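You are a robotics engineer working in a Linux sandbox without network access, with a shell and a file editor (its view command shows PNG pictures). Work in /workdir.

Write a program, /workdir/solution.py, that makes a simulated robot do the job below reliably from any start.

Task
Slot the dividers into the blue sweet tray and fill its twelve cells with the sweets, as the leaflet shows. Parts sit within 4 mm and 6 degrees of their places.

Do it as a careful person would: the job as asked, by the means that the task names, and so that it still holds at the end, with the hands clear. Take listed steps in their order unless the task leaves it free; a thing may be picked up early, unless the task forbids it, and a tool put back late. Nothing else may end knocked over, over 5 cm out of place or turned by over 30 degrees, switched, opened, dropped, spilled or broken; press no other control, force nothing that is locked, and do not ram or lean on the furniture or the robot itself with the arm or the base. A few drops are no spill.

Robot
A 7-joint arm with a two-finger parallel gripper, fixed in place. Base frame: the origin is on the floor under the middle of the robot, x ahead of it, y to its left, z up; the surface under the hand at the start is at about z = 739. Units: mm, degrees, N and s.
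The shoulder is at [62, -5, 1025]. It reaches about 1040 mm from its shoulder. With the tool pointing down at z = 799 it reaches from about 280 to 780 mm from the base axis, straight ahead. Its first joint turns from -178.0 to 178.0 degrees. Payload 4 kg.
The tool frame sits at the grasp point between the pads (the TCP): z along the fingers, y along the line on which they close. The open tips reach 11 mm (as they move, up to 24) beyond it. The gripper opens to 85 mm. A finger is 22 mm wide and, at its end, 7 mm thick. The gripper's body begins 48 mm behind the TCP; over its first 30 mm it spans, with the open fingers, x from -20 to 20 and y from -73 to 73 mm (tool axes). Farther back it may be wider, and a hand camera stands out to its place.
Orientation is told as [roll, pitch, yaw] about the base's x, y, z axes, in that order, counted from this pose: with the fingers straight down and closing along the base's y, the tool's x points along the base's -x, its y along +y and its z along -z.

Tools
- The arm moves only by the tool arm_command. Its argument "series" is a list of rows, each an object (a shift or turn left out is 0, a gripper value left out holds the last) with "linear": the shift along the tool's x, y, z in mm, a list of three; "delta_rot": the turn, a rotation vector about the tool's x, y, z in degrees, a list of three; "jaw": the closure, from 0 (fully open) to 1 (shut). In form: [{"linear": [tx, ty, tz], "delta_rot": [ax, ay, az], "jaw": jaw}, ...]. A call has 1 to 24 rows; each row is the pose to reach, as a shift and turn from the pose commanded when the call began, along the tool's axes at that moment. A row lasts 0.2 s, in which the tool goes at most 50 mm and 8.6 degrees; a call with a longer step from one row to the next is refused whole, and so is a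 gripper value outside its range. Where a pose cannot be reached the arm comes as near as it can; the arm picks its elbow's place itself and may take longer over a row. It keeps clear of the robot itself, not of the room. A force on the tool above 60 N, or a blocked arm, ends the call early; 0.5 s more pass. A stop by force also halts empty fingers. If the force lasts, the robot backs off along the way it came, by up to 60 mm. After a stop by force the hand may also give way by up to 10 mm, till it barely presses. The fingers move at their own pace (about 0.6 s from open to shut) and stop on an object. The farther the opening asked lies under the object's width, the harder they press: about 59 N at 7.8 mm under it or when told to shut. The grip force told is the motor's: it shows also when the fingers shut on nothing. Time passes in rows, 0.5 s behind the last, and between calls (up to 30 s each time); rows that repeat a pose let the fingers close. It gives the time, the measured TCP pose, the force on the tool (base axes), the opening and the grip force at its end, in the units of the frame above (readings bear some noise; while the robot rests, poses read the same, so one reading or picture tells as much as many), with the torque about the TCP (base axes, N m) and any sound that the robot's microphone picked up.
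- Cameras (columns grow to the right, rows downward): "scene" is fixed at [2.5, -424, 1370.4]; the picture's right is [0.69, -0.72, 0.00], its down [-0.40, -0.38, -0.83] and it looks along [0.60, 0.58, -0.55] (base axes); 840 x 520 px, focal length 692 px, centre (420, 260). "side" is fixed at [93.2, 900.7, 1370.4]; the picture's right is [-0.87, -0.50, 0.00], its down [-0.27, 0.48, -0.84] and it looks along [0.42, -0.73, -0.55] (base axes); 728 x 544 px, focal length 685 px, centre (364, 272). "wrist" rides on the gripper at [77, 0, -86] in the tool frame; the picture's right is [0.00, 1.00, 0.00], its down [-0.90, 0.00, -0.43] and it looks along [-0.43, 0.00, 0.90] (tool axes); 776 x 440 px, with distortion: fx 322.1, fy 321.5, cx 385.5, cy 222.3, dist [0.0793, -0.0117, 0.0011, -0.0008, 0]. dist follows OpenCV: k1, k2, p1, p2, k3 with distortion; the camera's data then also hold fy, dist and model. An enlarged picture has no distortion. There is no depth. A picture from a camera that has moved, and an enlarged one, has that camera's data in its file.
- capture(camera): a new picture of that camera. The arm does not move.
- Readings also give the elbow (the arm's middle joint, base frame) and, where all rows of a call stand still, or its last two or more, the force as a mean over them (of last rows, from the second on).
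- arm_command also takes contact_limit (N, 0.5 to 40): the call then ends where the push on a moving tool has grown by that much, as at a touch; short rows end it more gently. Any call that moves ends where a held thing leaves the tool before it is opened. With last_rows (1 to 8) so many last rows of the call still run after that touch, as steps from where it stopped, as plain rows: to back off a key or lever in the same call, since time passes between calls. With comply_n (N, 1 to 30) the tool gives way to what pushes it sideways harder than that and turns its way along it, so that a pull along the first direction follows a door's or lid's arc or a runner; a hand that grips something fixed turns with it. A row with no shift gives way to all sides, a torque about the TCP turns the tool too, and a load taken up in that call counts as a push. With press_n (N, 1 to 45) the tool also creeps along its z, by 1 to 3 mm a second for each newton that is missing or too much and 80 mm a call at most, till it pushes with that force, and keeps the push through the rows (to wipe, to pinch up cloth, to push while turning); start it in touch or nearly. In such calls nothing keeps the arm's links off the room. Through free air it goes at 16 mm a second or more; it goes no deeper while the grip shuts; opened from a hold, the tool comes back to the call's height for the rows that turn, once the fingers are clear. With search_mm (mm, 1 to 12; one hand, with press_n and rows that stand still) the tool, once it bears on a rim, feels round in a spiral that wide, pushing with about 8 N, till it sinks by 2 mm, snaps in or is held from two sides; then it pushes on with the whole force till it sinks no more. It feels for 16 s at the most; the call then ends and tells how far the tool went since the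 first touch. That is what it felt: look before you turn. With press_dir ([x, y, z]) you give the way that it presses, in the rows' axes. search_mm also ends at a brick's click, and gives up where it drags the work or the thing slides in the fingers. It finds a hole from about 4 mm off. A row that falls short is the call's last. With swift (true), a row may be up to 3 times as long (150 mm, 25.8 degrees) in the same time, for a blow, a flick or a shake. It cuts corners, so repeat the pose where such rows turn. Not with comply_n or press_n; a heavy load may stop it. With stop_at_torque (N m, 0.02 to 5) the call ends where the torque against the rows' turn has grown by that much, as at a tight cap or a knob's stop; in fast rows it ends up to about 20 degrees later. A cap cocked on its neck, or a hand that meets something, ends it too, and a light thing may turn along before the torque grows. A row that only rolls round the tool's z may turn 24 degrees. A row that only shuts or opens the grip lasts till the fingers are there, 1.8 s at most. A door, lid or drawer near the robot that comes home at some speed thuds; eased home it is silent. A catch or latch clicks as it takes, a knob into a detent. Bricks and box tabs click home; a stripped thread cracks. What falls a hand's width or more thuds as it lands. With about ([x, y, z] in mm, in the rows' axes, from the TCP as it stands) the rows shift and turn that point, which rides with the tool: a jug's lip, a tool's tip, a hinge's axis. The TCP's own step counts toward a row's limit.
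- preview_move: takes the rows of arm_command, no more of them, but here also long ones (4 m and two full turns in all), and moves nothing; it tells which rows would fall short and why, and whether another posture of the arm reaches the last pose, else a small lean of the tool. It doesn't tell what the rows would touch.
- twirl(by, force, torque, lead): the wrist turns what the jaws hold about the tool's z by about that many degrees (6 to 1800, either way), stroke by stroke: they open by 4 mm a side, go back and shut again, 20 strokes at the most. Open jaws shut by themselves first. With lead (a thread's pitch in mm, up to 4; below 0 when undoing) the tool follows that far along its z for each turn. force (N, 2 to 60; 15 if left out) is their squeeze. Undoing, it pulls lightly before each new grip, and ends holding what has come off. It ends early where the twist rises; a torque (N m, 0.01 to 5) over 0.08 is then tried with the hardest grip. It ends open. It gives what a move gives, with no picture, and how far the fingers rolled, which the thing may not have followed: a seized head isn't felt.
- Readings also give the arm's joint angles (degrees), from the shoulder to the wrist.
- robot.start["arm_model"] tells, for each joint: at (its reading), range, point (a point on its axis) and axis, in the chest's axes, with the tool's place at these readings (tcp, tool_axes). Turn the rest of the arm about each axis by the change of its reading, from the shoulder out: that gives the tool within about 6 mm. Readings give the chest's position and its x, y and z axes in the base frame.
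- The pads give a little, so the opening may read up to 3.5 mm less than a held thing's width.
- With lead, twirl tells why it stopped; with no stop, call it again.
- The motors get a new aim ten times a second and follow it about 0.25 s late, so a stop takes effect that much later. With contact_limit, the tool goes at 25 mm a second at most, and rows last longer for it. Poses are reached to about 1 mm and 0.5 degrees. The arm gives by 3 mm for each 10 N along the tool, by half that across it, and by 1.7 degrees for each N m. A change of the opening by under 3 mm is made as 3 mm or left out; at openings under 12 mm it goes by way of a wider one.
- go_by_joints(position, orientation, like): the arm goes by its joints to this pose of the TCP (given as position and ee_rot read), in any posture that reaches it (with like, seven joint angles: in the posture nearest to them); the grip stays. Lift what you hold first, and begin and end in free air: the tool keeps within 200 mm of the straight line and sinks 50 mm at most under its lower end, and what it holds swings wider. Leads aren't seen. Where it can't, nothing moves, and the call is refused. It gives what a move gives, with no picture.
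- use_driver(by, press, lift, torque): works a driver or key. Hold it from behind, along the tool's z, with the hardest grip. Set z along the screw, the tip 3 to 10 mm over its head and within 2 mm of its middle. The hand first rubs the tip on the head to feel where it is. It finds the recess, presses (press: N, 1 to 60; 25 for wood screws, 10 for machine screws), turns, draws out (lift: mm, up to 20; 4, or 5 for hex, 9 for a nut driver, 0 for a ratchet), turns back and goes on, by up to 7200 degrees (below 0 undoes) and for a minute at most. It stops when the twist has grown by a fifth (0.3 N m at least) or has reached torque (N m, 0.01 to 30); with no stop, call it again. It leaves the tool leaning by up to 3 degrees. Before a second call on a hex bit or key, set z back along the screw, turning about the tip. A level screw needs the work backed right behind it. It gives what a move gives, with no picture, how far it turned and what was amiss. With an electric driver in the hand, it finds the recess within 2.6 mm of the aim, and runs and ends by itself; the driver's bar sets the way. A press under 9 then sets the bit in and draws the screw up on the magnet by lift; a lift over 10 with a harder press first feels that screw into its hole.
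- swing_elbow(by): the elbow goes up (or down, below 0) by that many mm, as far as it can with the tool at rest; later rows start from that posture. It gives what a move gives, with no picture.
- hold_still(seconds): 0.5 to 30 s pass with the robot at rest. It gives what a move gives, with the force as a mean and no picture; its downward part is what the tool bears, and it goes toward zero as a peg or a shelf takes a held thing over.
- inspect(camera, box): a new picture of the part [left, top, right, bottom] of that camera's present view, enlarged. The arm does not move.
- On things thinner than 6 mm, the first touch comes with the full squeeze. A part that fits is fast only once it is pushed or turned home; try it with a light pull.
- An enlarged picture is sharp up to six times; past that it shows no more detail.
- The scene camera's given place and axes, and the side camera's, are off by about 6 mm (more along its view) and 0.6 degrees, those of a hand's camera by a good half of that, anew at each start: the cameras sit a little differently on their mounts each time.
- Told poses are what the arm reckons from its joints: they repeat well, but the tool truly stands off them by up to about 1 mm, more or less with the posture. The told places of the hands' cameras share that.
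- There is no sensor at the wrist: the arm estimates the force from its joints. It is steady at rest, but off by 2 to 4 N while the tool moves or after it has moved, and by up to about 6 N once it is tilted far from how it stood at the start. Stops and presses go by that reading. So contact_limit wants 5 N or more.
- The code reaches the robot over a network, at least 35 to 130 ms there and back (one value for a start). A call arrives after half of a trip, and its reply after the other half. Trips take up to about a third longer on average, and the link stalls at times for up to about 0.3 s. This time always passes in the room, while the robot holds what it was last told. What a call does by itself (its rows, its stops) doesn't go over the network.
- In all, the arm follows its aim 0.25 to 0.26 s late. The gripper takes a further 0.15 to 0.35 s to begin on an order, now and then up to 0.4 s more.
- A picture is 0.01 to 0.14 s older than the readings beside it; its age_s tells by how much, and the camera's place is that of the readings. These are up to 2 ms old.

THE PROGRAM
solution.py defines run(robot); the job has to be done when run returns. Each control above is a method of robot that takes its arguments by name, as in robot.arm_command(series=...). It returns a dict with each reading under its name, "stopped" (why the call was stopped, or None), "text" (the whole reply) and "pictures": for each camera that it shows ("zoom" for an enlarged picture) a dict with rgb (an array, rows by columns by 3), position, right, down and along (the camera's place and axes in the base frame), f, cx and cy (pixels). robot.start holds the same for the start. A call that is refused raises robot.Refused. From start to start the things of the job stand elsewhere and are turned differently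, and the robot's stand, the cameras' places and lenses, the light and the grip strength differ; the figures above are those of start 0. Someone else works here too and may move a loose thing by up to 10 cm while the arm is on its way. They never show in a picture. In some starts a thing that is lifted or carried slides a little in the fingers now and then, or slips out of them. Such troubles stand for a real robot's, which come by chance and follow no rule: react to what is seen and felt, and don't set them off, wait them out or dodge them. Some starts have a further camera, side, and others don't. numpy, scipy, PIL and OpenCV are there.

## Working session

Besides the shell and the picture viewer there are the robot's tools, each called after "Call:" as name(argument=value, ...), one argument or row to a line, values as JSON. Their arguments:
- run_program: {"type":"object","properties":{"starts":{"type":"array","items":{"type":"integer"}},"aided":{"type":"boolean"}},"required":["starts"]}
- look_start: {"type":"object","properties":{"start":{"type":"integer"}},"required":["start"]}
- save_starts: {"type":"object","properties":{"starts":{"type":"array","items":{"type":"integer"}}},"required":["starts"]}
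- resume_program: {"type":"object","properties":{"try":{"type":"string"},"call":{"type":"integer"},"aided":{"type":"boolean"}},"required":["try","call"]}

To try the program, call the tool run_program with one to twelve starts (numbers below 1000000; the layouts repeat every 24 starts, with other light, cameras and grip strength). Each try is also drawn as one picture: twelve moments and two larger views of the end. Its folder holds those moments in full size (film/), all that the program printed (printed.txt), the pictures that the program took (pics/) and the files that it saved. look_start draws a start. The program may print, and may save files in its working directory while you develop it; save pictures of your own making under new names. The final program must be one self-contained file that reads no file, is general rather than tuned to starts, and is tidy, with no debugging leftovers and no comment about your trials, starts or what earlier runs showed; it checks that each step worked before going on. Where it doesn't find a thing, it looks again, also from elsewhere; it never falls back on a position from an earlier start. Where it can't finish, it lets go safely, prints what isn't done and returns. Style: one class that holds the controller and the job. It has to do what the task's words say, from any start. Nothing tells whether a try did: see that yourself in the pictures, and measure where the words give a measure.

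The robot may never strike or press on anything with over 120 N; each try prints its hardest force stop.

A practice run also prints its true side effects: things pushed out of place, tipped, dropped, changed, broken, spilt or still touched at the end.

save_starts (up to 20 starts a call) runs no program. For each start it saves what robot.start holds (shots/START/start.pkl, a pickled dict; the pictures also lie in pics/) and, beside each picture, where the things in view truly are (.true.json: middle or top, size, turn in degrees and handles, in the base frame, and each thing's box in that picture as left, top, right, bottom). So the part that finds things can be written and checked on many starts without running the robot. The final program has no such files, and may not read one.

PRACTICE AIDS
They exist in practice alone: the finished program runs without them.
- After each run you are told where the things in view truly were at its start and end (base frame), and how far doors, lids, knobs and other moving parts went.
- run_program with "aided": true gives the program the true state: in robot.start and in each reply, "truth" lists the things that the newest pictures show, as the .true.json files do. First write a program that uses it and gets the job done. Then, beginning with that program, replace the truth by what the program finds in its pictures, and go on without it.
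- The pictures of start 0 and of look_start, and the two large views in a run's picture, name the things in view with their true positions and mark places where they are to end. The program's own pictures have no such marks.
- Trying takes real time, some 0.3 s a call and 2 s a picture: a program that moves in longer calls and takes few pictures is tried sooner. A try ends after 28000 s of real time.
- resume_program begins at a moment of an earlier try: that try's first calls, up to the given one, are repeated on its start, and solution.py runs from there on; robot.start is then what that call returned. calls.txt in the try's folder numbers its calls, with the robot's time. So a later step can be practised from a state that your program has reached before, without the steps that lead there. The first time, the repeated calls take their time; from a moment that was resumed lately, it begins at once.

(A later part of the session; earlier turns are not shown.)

```bash
cd /workdir && wc -l dev/main.py && sed -n 1,620p dev/main.py
```

```text
1208 dev/main.py
"""Slots the dividers into the blue sweet tray and fills its cells as the leaflet shows.

Lengths are in mm and angles in degrees. A hand pose is [x, y, z, heading, lean]: the
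heading is the side on which the wrist camera stands, the lean swings the fingertips
toward that side, and the jaws always close along a level line.
"""
from itertools import product

import cv2
import numpy as np
from scipy import ndimage
from scipy.optimize import least_squares
from scipy.spatial import cKDTree
from scipy.spatial.transform import Rotation

UP = np.array([0.0, 0.0, 1.0])

# The robot.
SHOULDER = np.array([60.0, 0.0, 1025.0])
UPPER_ARM, FOREARM, WRIST_TO_TCP = 420.8, 314.4, 309.5
NEAREST, FARTHEST, LEAST_BEND = 262.0, 722.0, 13.0
CAMERA = np.array([77.0, 0.0, -86.0])
WIDE_OPEN = 85.0
THIN_TIP = 6.0  # Only this much of a finger is thin enough to pass between a sweet and a divider.
ROUGH_TABLE = 739.0

# The tray, its dividers and their rack.
TRAY_HALF = np.array([125.0, 94.5])
TRAY_HEIGHT, TRAY_FLOOR, RIM_RADIUS, CELL = 30.0, 3.5, 1.3, 61.0
LONG, SHORT, PLATE_HEIGHT = 242.0, 181.0, 28.0
NOTCHES = {LONG: list(product((-CELL, 0, CELL), (-5, -11))), SHORT: list(product((-CELL / 2, CELL / 2), (5, 11)))}
GRID_TOP = TRAY_FLOOR + PLATE_HEIGHT
RACK, RACK_PITCH, RACK_TOP = (SHORT, SHORT, SHORT, LONG, LONG), 29.0, 33.0

# The leaflet: places in cell pitches to the right of and beyond the tray's middle, in order.
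DIVIDERS = [(LONG, (0, 0.5)), (LONG, (0, -0.5)), (SHORT, (0, 0)), (SHORT, (-1, 0)), (SHORT, (1, 0))]
FILLING = {
    "tart": [(-1.5, 1), (1.5, 1), (-1.5, -1), (1.5, -1)],
    "square": [(-0.5, 1), (-1.5, 0), (1.5, 0), (0.5, -1)],
    "drop": [(0.5, 1), (-0.5, -1)],
    "ball": [(-0.5, 0), (0.5, 0)],
}

# The sweets: width, height of the widest part, how far below that the pads take them,
# and the openings that hold them gently and that let them go inside a cell.
WIDTH = {"tart": 44.0, "square": 35.0, "drop": 41.0, "ball": 39.6}
RIM = {"tart": 18.5, "square": 28.0, "drop": 14.3, "ball": 14.0}
OVERLAP = {"tart": 8.0, "square": 8.0, "drop": 4.0, "ball": 4.0}
HOLD = {"tart": 40.2, "square": 32.8, "drop": 38.8, "ball": 37.4}
LET_GO = {"tart": 46.0, "square": 39.0, "drop": 44.0, "ball": 43.0}
NUDGE_LEVEL = {"tart": 18.0, "square": 26.5, "drop": 22.0, "ball": 25.5}
SQUARE_HALF = 17.1
CARRY, RELAY_COST = 42.0, 50.0

# Colours are weights on the logarithms of red, green and blue.
BRIGHT, PALE, RED, PINK, VIOLET = (1 / 3, 1 / 3, 1 / 3), (-1, 0, 1), (1, -1, 0), (0.5, -1, 0.5), (0, -1, 1)
GREEN, YELLOW = (-0.5, 1, -0.5), (0.5, 0.5, -0.3)
# A sweet's clearest outline from above: its colour, radius and height. The drop's is a thin line.
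OUTLINES = {"tart": (PALE, 15.5, 18.0), "square": (PINK, SQUARE_HALF, 26.0),
            "drop": (YELLOW, 21.0, 14.3), "ball": (GREEN, 20.3, 14.0)}
# A sweet's marks: a colour, two radii to compare it on, and the contrasts that score 0 and 1.
MARKS = {
    "tart": [(PALE, 12, 17, 0.05, 0.4), (RED, 19.5, 12, 0, 0.15), (PALE, 11, None, -0.6, -0.25),
             (BRIGHT, 12, 18.5, 0, 0.15), (BRIGHT, 2, 13, -0.2, -0.05)],
    "square": [(VIOLET, 14, 27, 0, 0.12), (VIOLET, 11, None, -0.28, -0.06), (PINK, 13, None, -0.02, 0.04), (RED, 13, None, 0, 0.12),
               (BRIGHT, 4, 21, -0.2, 0.02), (BRIGHT, 13, None, 4.3, 4.8), (BRIGHT, 14, 3, -0.25, -0.1)],
    "drop": [(PINK, 11, 19.5, 0, 0.22), (BRIGHT, None, 14.5, -5.1, -4.7), (RED, 15, 20, -0.06, 0.1),
             (PINK, 5, 18, 0, 0.18), (BRIGHT, 5, 17.5, -0.25, 0.1), (RED, 9, None, 0.05, 0.25)],
    "ball": [(BRIGHT, 11, 18, 0.3, 0.7), (RED, 11, 17, -0.11, 0.08), (BRIGHT, 3, 18, 0.3, 0.7),
             (BRIGHT, 9, None, 4.2, 4.7)],
}


# ---------------------------------------------------------------- geometry

def unit(angle):
    angle = np.radians(angle)
    return np.stack([np.cos(angle), np.sin(angle), np.zeros_like(angle)], -1)


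def bearing(vector):
    return float(np.degrees(np.arctan2(vector[1], vector[0])))


def wrap(angle, period=360.0):
    return (angle + period / 2) % period - period / 2


def apart(a, b):
    return np.linalg.norm((np.asarray(a)[..., :2] - b[:2]), axis=-1)


def tool_axes(heading, lean):
    return Rotation.from_euler("ZY", [heading, -lean], degrees=True).as_matrix() * [1, -1, -1]


def pose_at(point, heading, lean, spot):
    """The hand pose that puts a spot, given in tool axes, at a point."""
    return np.r_[point - tool_axes(heading, lean) @ spot, heading, lean]


def shifted(pose, shift):
    return pose + np.r_[shift, 0, 0]


def wrist_of(pose):
    return pose[:3] - WRIST_TO_TCP * tool_axes(*pose[3:])[:, 2] - SHOULDER


def wrist_bend(pose):
    """How much steeper the tool points than the forearm, with the elbow up."""
    wrist, tool = wrist_of(pose), tool_axes(*pose[3:])[:, 2]
    stretch = np.linalg.norm(wrist)
    forearm = np.arccos(np.clip((FOREARM ** 2 + stretch ** 2 - UPPER_ARM ** 2) / (2 * FOREARM * stretch), -1, 1))
    return np.degrees(np.arctan2(-tool[2], tool @ unit(bearing(wrist))) - forearm + np.arcsin(wrist[2] / stretch))


def beyond_reach(pose):
    stretch = np.linalg.norm(wrist_of(pose))
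    return max(stretch - FARTHEST, NEAREST - stretch, 3 * (LEAST_BEND - wrist_bend(pose)), 0.0)


def strain(pose):
    """The cost of working at a pose, and just above it, close to the limits of the arm."""
    twist = abs(wrap(pose[3] - bearing(wrist_of(pose))))
    return (6 * max(beyond_reach(pose), beyond_reach(shifted(pose, 35 * UP))) + 0.4 * max(25 - wrist_bend(pose), 0)
            + 0.06 * twist + 3 * max(twist - 115, 0))


def into_reach(pose, margin=8.0):
    """The pose, shifted level and with less lean where the arm could not take it otherwise."""
    for lean in np.linspace(pose[4], 0, 25):
        pose = np.r_[pose[:4], lean]
        wrist = wrist_of(pose)
        out = np.hypot(*wrist[:2])
        limits = np.sqrt(np.maximum(np.square([NEAREST + margin, FARTHEST - margin]) - wrist[2] ** 2, 0))
        reached = shifted(pose, unit(bearing(wrist)) * (np.clip(out, *limits) - out))
        if wrist_bend(reached) > LEAST_BEND + min(margin, 10) / 3:
            break
    return reached


def tip_reach(opening):
    return np.sqrt(57.15 ** 2 - (opening / 2 - 4.9) ** 2) - 32.7


def foot_in_hand(kind, lean):
    """Where a sweet's foot lies in tool axes when the lowest part of the pads holds its rim."""
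    axes, tip = tool_axes(0, lean), tip_reach(HOLD[kind])
    pad = np.array([(x, 0, tip - z) for x in range(-11, 12) for z in range(16)]) @ axes.T
    level = pad[:, 2].min() + OVERLAP[kind] + 0.06 * abs(lean)
    below = pad[pad[:, 2] < level, 0]
    return np.array([(below.min() + below.max()) / 2, 0, level - RIM[kind]]) @ axes


def span(sweet, pose):
    """A sweet's width between the jaws."""
    return WIDTH[sweet["kind"]] * (np.abs(unit(pose[3] - sweet["turn"])).sum() if sweet["kind"] == "square" else 1)


def clearance(pose, opening, points, load=None):
    """Least distance from the hand, and a sweet whose foot is at load, to any of the points."""
    w, tip = opening / 2, tip_reach(opening)
    boxes = np.array([[-11, w, tip - 38, 11, w + 7, tip], [-8, w, tip - 38, 8, w + 14, tip - THIN_TIP],
                      [-14, w, -45, 14, w + 15, tip - 37], [-10, w, -45, 10, w + 33, tip - 42],
                      [-20, 0, -80, 20, w / 2 + 53, -42], [-58, 0, -130, 40, 45, -78],
                      [40, 0, -115, 100, 30, -78], [-45, 0, -165, 75, 45, -125], [-60, 0, -380, 60, 60, -165]])
    axes = tool_axes(*pose[3:])
    points = points[apart(points, pose) < 300]
    local = (points - pose[:3]) @ axes
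    local[:, 1] = np.abs(local[:, 1])
    gaps = np.maximum(np.maximum(boxes[:, :3] - local[:, None], local[:, None] - boxes[:, 3:]), 0)
    least = np.sqrt((gaps ** 2).sum(-1).min(initial=1e4))
    if load is not None:
        foot = pose[:3] + axes @ load
        least = min(least, np.maximum(apart(points, foot) - 25, foot[2] - points[:, 2]).min(initial=100))
    return least


def crowding(room):
    """The cost of leaving the hand only so much room."""
    return 2 * max(12 - room, 0) + 30 * max(4 - room, 0)


def cheapest(options, surcharge):
    """The (cost, choice) that is cheapest once a surcharge, which is slow to reckon, is added."""
    best = np.inf, None
    for cost, choice in sorted(options, key=lambda option: option[0]):
        if cost < best[0]:
            best = min(best, (cost + surcharge(choice), choice), key=lambda option: option[0])
    return best


def steps(route, stride):
    """Poses along a route, about a stride apart and all within reach."""
    def divided(route, stride, turn):
        for a, b in zip(route, route[1:]):
            count = int(max(np.linalg.norm((b - a)[:3]) / stride, np.linalg.norm((b - a)[3:]) / turn)) + 1
            yield from np.linspace(a, b, count + 1)[1:]

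    inner = [into_reach(pose, -10) for pose in divided(route, stride, 6)][:-1]
    return list(divided([route[0], *inner, route[-1]], 45, 8))


def grid(centre, heading, half, step):
    """Level grid of points; its rows follow each other along the heading."""
    right, ahead = (np.arange(-size, size + step / 2, step) for size in half)
    return centre + right[None, :, None] * unit(heading - 90.0) + ahead[:, None, None] * unit(heading)


# ---------------------------------------------------------------- pictures

def project(view, points):
    local = (points - view["eye"]) @ view["axes"]
    depth = np.maximum(local[..., 2], 1e-3)
    x, y = local[..., 0] / depth, local[..., 1] / depth
    k1, k2, p1, p2, k3 = view["dist"]
    r2 = np.minimum(x * x + y * y, 2.5)
    radial = 1 + r2 * (k1 + r2 * (k2 + r2 * k3)) + 2 * np.clip(p1 * y + p2 * x, -0.05, 0.05)
    return np.stack([x * radial + p2 * r2, y * radial + p1 * r2], -1) * view["focal"] + view["centre"]


def sample(view, points):
    """The colours seen at points; NaN where they are out of view or behind the hand."""
    pixels = np.clip(project(view, points), -9, 9999).astype(np.float32)
    rows = pixels.reshape(-1, pixels.shape[-2], 2)
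    return cv2.remap(view["rgb"], rows, None, cv2.INTER_LINEAR, borderValue=(np.nan,) * 3).reshape(points.shape)


def make_view(picture, mount=np.zeros(6)):
    axes = Rotation.from_matrix(np.column_stack([picture[name] for name in ("right", "down", "along")]))
    return {"rgb": picture["rgb"].astype(np.float32),
            "eye": picture["position"] + axes.apply(mount[:3]),
            "axes": (axes * Rotation.from_rotvec(mount[3:], degrees=True)).as_matrix(),
            "focal": np.array([picture["f"], picture.get("fy", picture["f"])]),
            "centre": np.array([picture["cx"], picture["cy"]]) - 0.5,
            "dist": picture.get("dist", np.zeros(5))}


def blank_hand(view, position, axes, opening, margin):
    w, tip = opening / 2, tip_reach(opening)
    parts = ([(11, w, tip), (11, w + 7, tip), (8, w + 14, tip - THIN_TIP), (11, w, tip - 38), (11, w + 14, tip - 38)],
             [(14, w, tip - 36), (14, w + 29, tip - 36), (20, w / 2 + 56, -60), (20, 8, -60), (20, w, tip - 50)],
             [(20, 0, -49), (20, 40, -49), (20, 0, -60), (20, 40, -60)])
    hidden = np.zeros(view["rgb"].shape[:2], np.uint8)
    for part in parts:
        for side in (-1, 1):
            corners = [(face * (x + margin), side * (y + dy), z + margin)
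                       for x, y, z in part for face in (-1, 1) for dy in (-margin, margin)]
            pixels = project(view, position + np.array(corners) @ axes.T)
            cv2.fillConvexPoly(hidden, cv2.convexHull(pixels.round().astype(np.int32)), 1)
    view["rgb"][hidden > 0] = np.nan


def relief(views, table, heading):
    """Points on all that stands on the table, matched between views from one height."""
    eye, step = views[0]["eye"], 1.3
    lift = eye[2] - table
    points = grid(eye - lift * UP + 40 * unit(heading), heading, (330, 330), step)

    def detail(view):
        image = np.log(sample(view, points) + 25)
        return np.nan_to_num(cv2.GaussianBlur(image, (3, 3), 0.7) - cv2.GaussianBlur(image, (9, 9), 2.5))

    def power(a, b):
        return cv2.blur(cv2.transform(a * b, np.ones((1, 3))), (9, 9))

    first, others = detail(views[0]), [detail(view) for view in views[1:]]
    own = power(first, first)
    best, share = np.zeros_like(own), np.zeros_like(own)
    for parallax in np.arange(-0.75, 2.0, 0.02):
        match = 1.0
        for view, image in zip(views[1:], others):
            base = (view["eye"] - eye) * parallax / step
            shift = np.float32([[1, 0, base @ unit(heading - 90.0)], [0, 1, base @ unit(heading)]])
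            moved = cv2.warpAffine(image, shift, own.shape[::-1])
            match = np.minimum(match, 2 * power(first, moved) / (own + power(moved, moved) + 1e-4))
        share[match > best] = parallax / (1 + parallax)
        best = np.maximum(best, match)
    good = (best > 0.75) & (np.linalg.norm(first, axis=-1) > 0.08) & (share * lift > -15)
    return points[good] + (eye - points[good]) * share[good][:, None]


# ---------------------------------------------------------------- finding the tray

def blueness(rgb):
    return (rgb[..., 2] - rgb[..., 0]) / (rgb[..., 2] + rgb[..., 0] + 20)


def spot_tray(view, table):
    """Rough [x, y, table, heading] of the blue rectangle that has the tray's size, or None."""
    points = grid(np.array([SHOULDER[0] + 400, SHOULDER[1], table + TRAY_HEIGHT]), 0.0, (1000, 700), 2.0)
    blue = np.nan_to_num(blueness(sample(view, points)), nan=-1)
    least, tray = 60, None
    for level in (0.05, 0.12, 0.2, 0.3):
        mask = cv2.morphologyEx((blue > level).astype(np.uint8), cv2.MORPH_CLOSE, np.ones((5, 5)))
        for outline in cv2.findContours(mask, cv2.RETR_EXTERNAL, cv2.CHAIN_APPROX_SIMPLE)[0]:
            corners = points[outline[:, 0, 1], outline[:, 0, 0], :2].astype(np.float32)
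            centre, size, angle = cv2.minAreaRect(corners)
            if min(size) < 150:
                continue
            fill = cv2.contourArea(cv2.convexHull(corners)) / np.prod(size)
            misfit = np.abs(np.sort(size)[::-1] - 2 * TRAY_HALF - 10).max() + 200 * (1 - fill)
            if misfit < least:
                out = bearing(centre - SHOULDER[:2])
                least, tray = misfit, np.r_[centre, table, out + wrap(angle + 90 * (size[0] > size[1]) - out, 180)]
    return tray


def rim_rays(view, tray, reach):
    """Rays from the camera over the tray's outer rim, and the side that each grazes."""
    offsets = np.arange(-reach - 3, reach + 3.01, 0.25)
    rays, sides = [], []
    for side in range(4):
        normal, along = unit(tray[3] + 90.0 * side), unit(tray[3] + 90.0 * side + 90)
        half, length = TRAY_HALF[1 - side % 2], TRAY_HALF[side % 2]
        if (view["eye"] - tray[:3]) @ normal > half - 3:
            continue
        rim = tray[:3] + TRAY_HEIGHT * UP + half * normal + np.arange(9 - length, length - 8, 2.0)[:, None] * along
        rgb = sample(view, rim[:, None] + offsets[:, None] * normal)
        fall = -ndimage.gaussian_filter1d(rgb[..., 2] - rgb[..., 0], 2.0, axis=1, order=1, truncate=3)
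< truncated lines 324-350 >
... np.abs(rim_misfit(view["eye"], rays, sides, tray)) < 1.2
    if keep.sum() < max(24, len(keep) / 2) or np.bincount(sides[keep] % 2, minlength=2).min() < 8:
        return None
    return tray, rays[keep], sides[keep]


def solve_mount(views, fits):
    """The tray's place and the wrist camera's mounting error that best explain several views."""
    def misfit(x):
        turn = Rotation.from_rotvec(x[7:10], degrees=True).as_matrix()
        parts = [x[4:7] / 3.0, x[7:10] / 0.35, x[10:] / 0.3]
        for view, (_, rays, sides), slack in zip(views, fits, x[10:].reshape(-1, 3)):
            axes = view["axes"]
            parts.append(2 * rim_misfit(view["eye"] + axes @ x[4:7] + slack, rays @ axes @ (axes @ turn).T, sides, x))
        return np.concatenate(parts)

    x = least_squares(misfit, np.r_[fits[0][0], np.zeros(6 + 3 * len(views))]).x
    return x[:4], x[4:10]


# ---------------------------------------------------------------- finding the dividers

def spot_rack(view, centre, heading, slots):
    """Rough [x, y, top, heading] of the rack, from the bright edges of the dividers in it, or None."""
    best, rack = 0.55, None
    for turn in heading + np.arange(-24, 24.1, 0.8):
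        points = grid(centre, turn, (290, 180), 1.0)
        light = np.log(sample(view, points)[..., :2].mean(-1) + 25)
        ahead = (points[:, :1] - view["eye"]) @ unit(turn) > 0
        edge = np.clip(np.nan_to_num(light - np.where(ahead, np.roll(light, -3, 0), np.roll(light, 3, 0))) / 0.15, -1, 1)
        score = 0
        for slot in slots:
            n = int(RACK[slot])
            line = 2 * ndimage.uniform_filter1d(edge, n, 1) - ndimage.uniform_filter1d(edge, n + 50, 1) * (n + 50) / n
            score = score + np.roll(line, int(RACK_PITCH * (2 - slot)), 0)[62:-62, 150:-150] / len(slots)
        if score.max() > best:
            best, rack = score.max(), np.r_[points[62:-62, 150:-150].reshape(-1, 3)[score.argmax()], turn]
    return rack


def fit_edge(view, centre, direction, length):
    """Middle and direction of a divider's top edge across its line, and the share of it seen."""
    spots = np.arange(6 - length / 2, length / 2 - 5)
    for reach in (3.5, 1.2):
        along, across = unit(direction), unit(direction + 90.0)
        offsets = np.arange(-reach, reach + 0.01, 0.1)
        points = centre + spots[:, None, None] * along + offsets[:, None] * across
        falls = []
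        for side in open_sides(view, centre, across):
            for gap in (0.3, 0.6, 0.9):
                inner, outer = (sample(view, points + side * shift * across) for shift in (1.2 - gap, 1.2 + gap))
                falls.append(np.log((inner[..., :2].mean(-1) + 25) / (outer[..., :2].mean(-1) + 25)))
        fall = ndimage.uniform_filter1d(np.nan_to_num(np.mean(falls, 0)), 7, 0)
        seen = fall.max(1) > 0.04
        if seen.mean() < 0.3:
            return centre, direction, 0.0
        found = offsets[fall.argmax(1)][seen]
        line = least_squares(lambda x: x[0] + np.radians(x[1]) * spots[seen] - found, [np.median(found), 0],
                             loss="soft_l1", f_scale=0.15)
        centre, direction = centre + line.x[0] * across, direction + line.x[1]
    return centre, direction, (np.abs(line.fun) < 0.5).sum() / len(spots)


def open_sides(view, centre, across):
    """The sides of a divider on which its top edge stands against the background."""
    aside = (view["eye"] - centre) @ across
    return (-1, 1) if abs(aside) < 6 else (-np.sign(aside),)


def fit_divider(view, centre, direction, length):
    """Middle and direction of the top edge of a divider with both ends in view, or None."""
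    centre, direction, share = fit_edge(view, centre, direction, length)
    along, across = unit(direction), unit(direction + 90.0)
    shifts, ends = np.arange(-13, 13.01, 0.2), []
    for end in (-1, 1):
        points = centre + (end * length / 2 + shifts)[:, None, None] * along + np.linspace(-0.7, 0.7, 5)[:, None] * across
        top, *beside = (np.log(sample(view, points + 2.8 * side * across) + 25).mean(1)
                        for side in (0, *open_sides(view, centre, across)))
        contrast = top - np.mean(beside, 0)
        inside = np.nan_to_num(contrast[end * shifts < -8]).mean(0)
        strength = contrast @ inside / (np.linalg.norm(inside) + 1e-6)
        ends.append(np.nan_to_num(-end * ndimage.gaussian_filter1d(strength, 6.0, order=1)[25:-25]))
    peak = (ends[0] + ends[1]).argmax()
    if share < 0.6 or min(ends[0][peak], ends[1][peak]) < 0.003:
        return None
    return centre + shifts[25 + peak] * along, direction


def difference(a, b):
    """How clearly two colours differ, from 0 to 1."""
    gap = np.linalg.norm(np.log((a + 25) / (b + 25)), axis=-1)
    return np.nan_to_num(gap / (gap + 0.15), nan=0.2)


def edge_strength(view, points, across):
    across = across / np.linalg.norm(across, axis=-1, keepdims=True)
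    return difference(sample(view, points + across), sample(view, points - across)).mean(-1)


def spot_edges(views, centre, length):
    """The two ends of each of the clearest straight edges of about this length round a point."""
    lines, n = [], int(length / 5)
    for turn in np.arange(0, 180, 0.6):
        points = grid(centre, turn, (300, 250), 1.0)[:, ::5]
        rgb = sample(views[0], points)
        edge = difference(np.roll(rgb, 1, 0), np.roll(rgb, -1, 0))
        line = 2 * ndimage.uniform_filter1d(edge, n, 1) - ndimage.uniform_filter1d(edge, n + 10, 1) * (n + 10) / n
        peaks = (line == ndimage.maximum_filter(line, (5, n))) & (line > 0.25)
        lines += [(score, point + np.outer([-0.5, 0.5], length * unit(turn - 90))) for score, point in zip(line[peaks], points[peaks])]
    lines = np.array([ends for _, ends in sorted(lines, key=lambda line: -line[0])])
    levels = np.array(list(product(np.arange(-21, 31, 1.5), repeat=2)))[..., None]
    for _ in range(40):
        if not len(lines):
            return
        rays = views[0]["eye"] - lines[0]
        ends = lines[0] + levels * rays / rays[:, 2:]
        points = np.linspace(ends[:, 0], ends[:, 1], 24, axis=1)
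        yield ends[sum(edge_strength(view, points, np.cross(ends[:, :1] - ends[:, 1:], points - view["eye"]))
                       for view in views[1:]).argmax()]
        aside = (lines - lines[0, 0]) @ np.cross(UP, lines[0, 1] - lines[0, 0]) / length
        lines = lines[(np.abs(aside).max(1) > 12) | (np.abs(aside.mean(1)) > 3)]


def plate_axes(plates):
    """Length, height and thickness directions of loose dividers given as [x, y, z, heading, pitch, roll]."""
    return np.moveaxis(Rotation.from_euler("ZYX", plates[..., 3:], degrees=True).as_matrix(), -1, 0)


def plate_scores(views, plates, length):
    """How well outline, plain face and notches of each of these loose dividers show in the views."""
    centre, (along, down, normal) = plates[:, None, :3], plate_axes(plates)[:, :, None]
    spine = np.linspace(4 - length / 2, length / 2 - 4, 22)[:, None] * along
    corners = centre + np.array([[14], [14], [-14], [-14]]) * down + np.array([[1.2], [-1.2], [1.2], [-1.2]]) * normal
    notches = centre + np.array(NOTCHES[length]) @ np.concatenate([along, down], 1)
    total = 0
    for view in views:
        across = np.cross(along, centre - view["eye"])
        aside = ((corners - centre) * across).sum(-1, keepdims=True)
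        left, right = (np.take_along_axis(corners, (side * aside).argmax(1)[:, None], 1) for side in (-1, 1))
        end = left + np.linspace(0.1, 0.9, 5)[:, None] * (right - left)
        face = sample(view, np.concatenate([end[:, 1:2] + spine, end[:, 3:4] + spine], 1))
        total += sum(edge_strength(view, corner + spine, across) for corner in (left, right))
        total += 0.4 * sum(edge_strength(view, end + side * length / 2 * along, along) for side in (-1, 1))
        total += 0.5 * np.minimum(*(difference(sample(view, notches), sample(view, notches + side * along)) for side in (-6, 6))).mean(1)
        total -= difference(face, np.roll(face, 27, 1)).mean(1) + (blueness(face) > 0.12).mean(1)
    return total / len(views)


def fit_plate(views, plate, length):
    """The score and the pose of the loose divider that fits best near a guess."""
    spread = np.random.default_rng(0).normal(size=(14, 150, 6)) * [2.0, 2.0, 2.0, 0.8, 1.0, 8.0]
    for round_, offsets in enumerate(spread):
        plates = plate + 0.85 ** round_ * offsets
        plate = plates[plate_scores(views, plates, length).argsort()[-8:]].mean(0)
    plates = np.array([plate, plate + [0, 0, 0, 0, 0, 180]])
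    scores = plate_scores(views, plates, length)
    return scores.max(), plates[scores.argmax()]


def spot_plate(views, centre, length, tops):
    """The score and pose of the likeliest loose divider; tops are points along those that are accounted for."""
    guesses = []
    for start, end in spot_edges(views, centre, length):
        shifts, rolls, sides = np.array(list(product(range(-12, 13, 3), range(0, 360, 6), (-14, 14))), float).T
        plates = np.zeros((len(rolls), 6))
        plates[:, 3:5] = bearing(end - start), np.degrees(np.arctan2(start[2] - end[2], apart(start, end)))
        plates[:, 5] = rolls
        along, down, _ = plate_axes(plates)
        plates[:, :3] = (start + end) / 2 + shifts[:, None] * along + sides[:, None] * down
        edges = np.array([[plates[:, :3] + side * down + shift * along for shift in (-70, 70)] for side in (-14, 14)])
        plates = plates[(cKDTree(tops).query(edges)[0].max(1).min(0) > 3) & (edges[..., 2].min((0, 1)) > centre[2] - 24)]
        if len(plates):
            scores = plate_scores(views, plates, length)
            guesses.append((scores.max(), plates[scores.argmax()]))
    best = sorted(guesses, key=lambda guess: -guess[0])[:4]
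    return max((fit_plate(views, plate, length) for _, plate in best), key=lambda fit: fit[0], default=(0, None))


# ---------------------------------------------------------------- finding the sweets

def spot_sweets(view, centre, half, kinds, hidden=2, step=1.25):
    """(score, kind, point) of all that looks like a sweet on a level patch, best first."""
    points = grid(centre, 0.0, (half, half), step)
    size, pad = len(points), int(30 / step)
    image = np.log(sample(view, grid(centre, 0.0, (half + pad * step,) * 2, step)) + 8)
    image = cv2.GaussianBlur(image, (3, 3), 0.8 / step)

    def ring(channel, radius):
        if radius is None:
            return 0
        shifts = pad + np.round(radius / step * unit(np.arange(0, 360, 22.5))[:, :2]).astype(int)
        return np.stack([channel[i:i + size, j:j + size] for i, j in shifts], -1)

    found = []
    for kind in kinds:
        marks = []
        for colour, radius, other, least, full in MARKS[kind]:
            channel = image @ np.float32(colour)
            contrast = np.sort(ring(channel, radius) - ring(channel, other), -1)
            mark = (contrast[..., 1:6].mean(-1) - least) / (full - least)
            marks.append(np.where(np.isnan(contrast[..., -1 - hidden]), 0, mark))
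        score = np.minimum(np.min(marks, 0), 1) + 0.1 * marks[0]
        peaks = (score > 0.2) & (score == ndimage.maximum_filter(score, int(30 / step)))
        found += [(float(value), kind, point) for value, point in zip(score[peaks], points[peaks])]
    return sorted(found, key=lambda sweet: -sweet[0])


def fit_round(view, centre, kind):
    """Middle, radius, roughness and turn of a round sweet's outline on the level of centre."""
    colour, radius, _ = OUTLINES[kind]
    spokes, order = unit(np.arange(0, 360, 2.5)), 2 if kind == "drop" else 1
    for reach in (4.5, 2.0):
        radii = radius + np.arange(-reach - 2, reach + 2, 0.2)
        channel = np.log(sample(view, centre + spokes[:, None] * radii[:, None]) + 25) @ np.float32(colour)
        channel -= channel[:, :1]
        fall = -ndimage.gaussian_filter1d(channel, 3, order=order, truncate=3.3)[:, 10:-10]
        seen = ~np.isnan(fall).any(1)
        if seen.sum() < 30:
            return centre, radius, np.inf, 0.0
        found = radii[10 + fall[seen].argmax(1)] - radius
        design = np.c_[spokes[seen, :2], np.ones(seen.sum())]
        fit = least_squares(lambda x: design @ x - found, np.zeros(3), loss="cauchy", f_scale=0.8)
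        centre, radius = centre + [*fit.x[:2], 0], radius + fit.x[2]
    return centre, radius, np.median(np.abs(fit.fun)), 0.0


def tint(rgb):
    light = np.log(rgb + 25)
    return light - light.mean(-1, keepdims=True)


def fit_square(view, centre, turn=None):
    """Middle, half width, roughness and turn of a square's top, from the edges whose sides are hidden."""
    spots = np.arange(-12, 12.1)
    own = np.median(tint(np.nan_to_num(sample(view, grid(centre, 0.0, (8, 8), 2.0)))), (0, 1))

    def edges(turn, reach):
        normals = unit(turn + 90.0 * np.arange(4))
        normals = normals[normals @ (view["eye"] - centre) < SQUARE_HALF + 2]
        offsets = np.arange(-reach - 2, reach + 2, 0.2)
        out = (SQUARE_HALF + offsets)[:, None] * normals[:, None, None]
        rgb = sample(view, centre + out + spots[:, None, None] * np.cross(UP, normals)[:, None, None])
        unlike = np.linalg.norm(tint(rgb) - own, axis=-1)
        change = ndimage.gaussian_filter(rgb, (0, 1, 3, 0), order=(0, 0, 1, 0), mode="nearest", truncate=2.5)
        weight = np.minimum(unlike[..., 20:] / 0.08, 1) / (1 + (unlike[..., :-20] / 0.25) ** 4)
        weight *= unlike[..., 20:].max(-1, keepdims=True) > 0
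        return normals, offsets[10:-10], np.nan_to_num(np.linalg.norm(change, axis=-1)[..., 10:-10] * weight)

    if turn is None:
        turn = max(np.arange(0, 90, 4.0), key=lambda turn: np.sqrt(edges(turn, 6)[2]).mean(1).max(1).mean())
    for reach in (6.0, 2.0):
        normals, offsets, rise = edges(turn, reach)
        seen = (rise.max(2) > 0.2 * np.percentile(rise.max(2), 80)).ravel()
        if seen.sum() < 18:
            return centre, SQUARE_HALF, np.inf, turn
        design = np.c_[np.repeat(normals[:, :2], len(spots), 0), np.tile(-np.radians(spots), len(normals)), np.ones(len(seen))]
        found = offsets[rise.argmax(2)].ravel()
        fit = least_squares(lambda x: np.r_[(design @ x - found)[seen], x * [0.1, 0.1, 0.1, 1]], np.zeros(4),
                            loss="soft_l1", f_scale=0.3)
        centre, turn = centre + [*fit.x[:2], 0], turn + fit.x[2]
    return centre, SQUARE_HALF + fit.x[3], np.median(np.abs(fit.fun)), turn


def measure(view, kind, foot, turn=None):
    """Foot and turn of the upright sweet within a few mm of a foot, or None."""
    _, radius, height = OUTLINES[kind]
    centre = foot + height * UP
    centre, size, roughness, turn = fit_square(view, centre, turn) if kind == "square" else fit_round(view, centre, kind)
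    if roughness > 0.7 or abs(size / radius - 1) > 0.09 or apart(centre, foot) > 8:
        return None
    return centre - height * UP, turn
```

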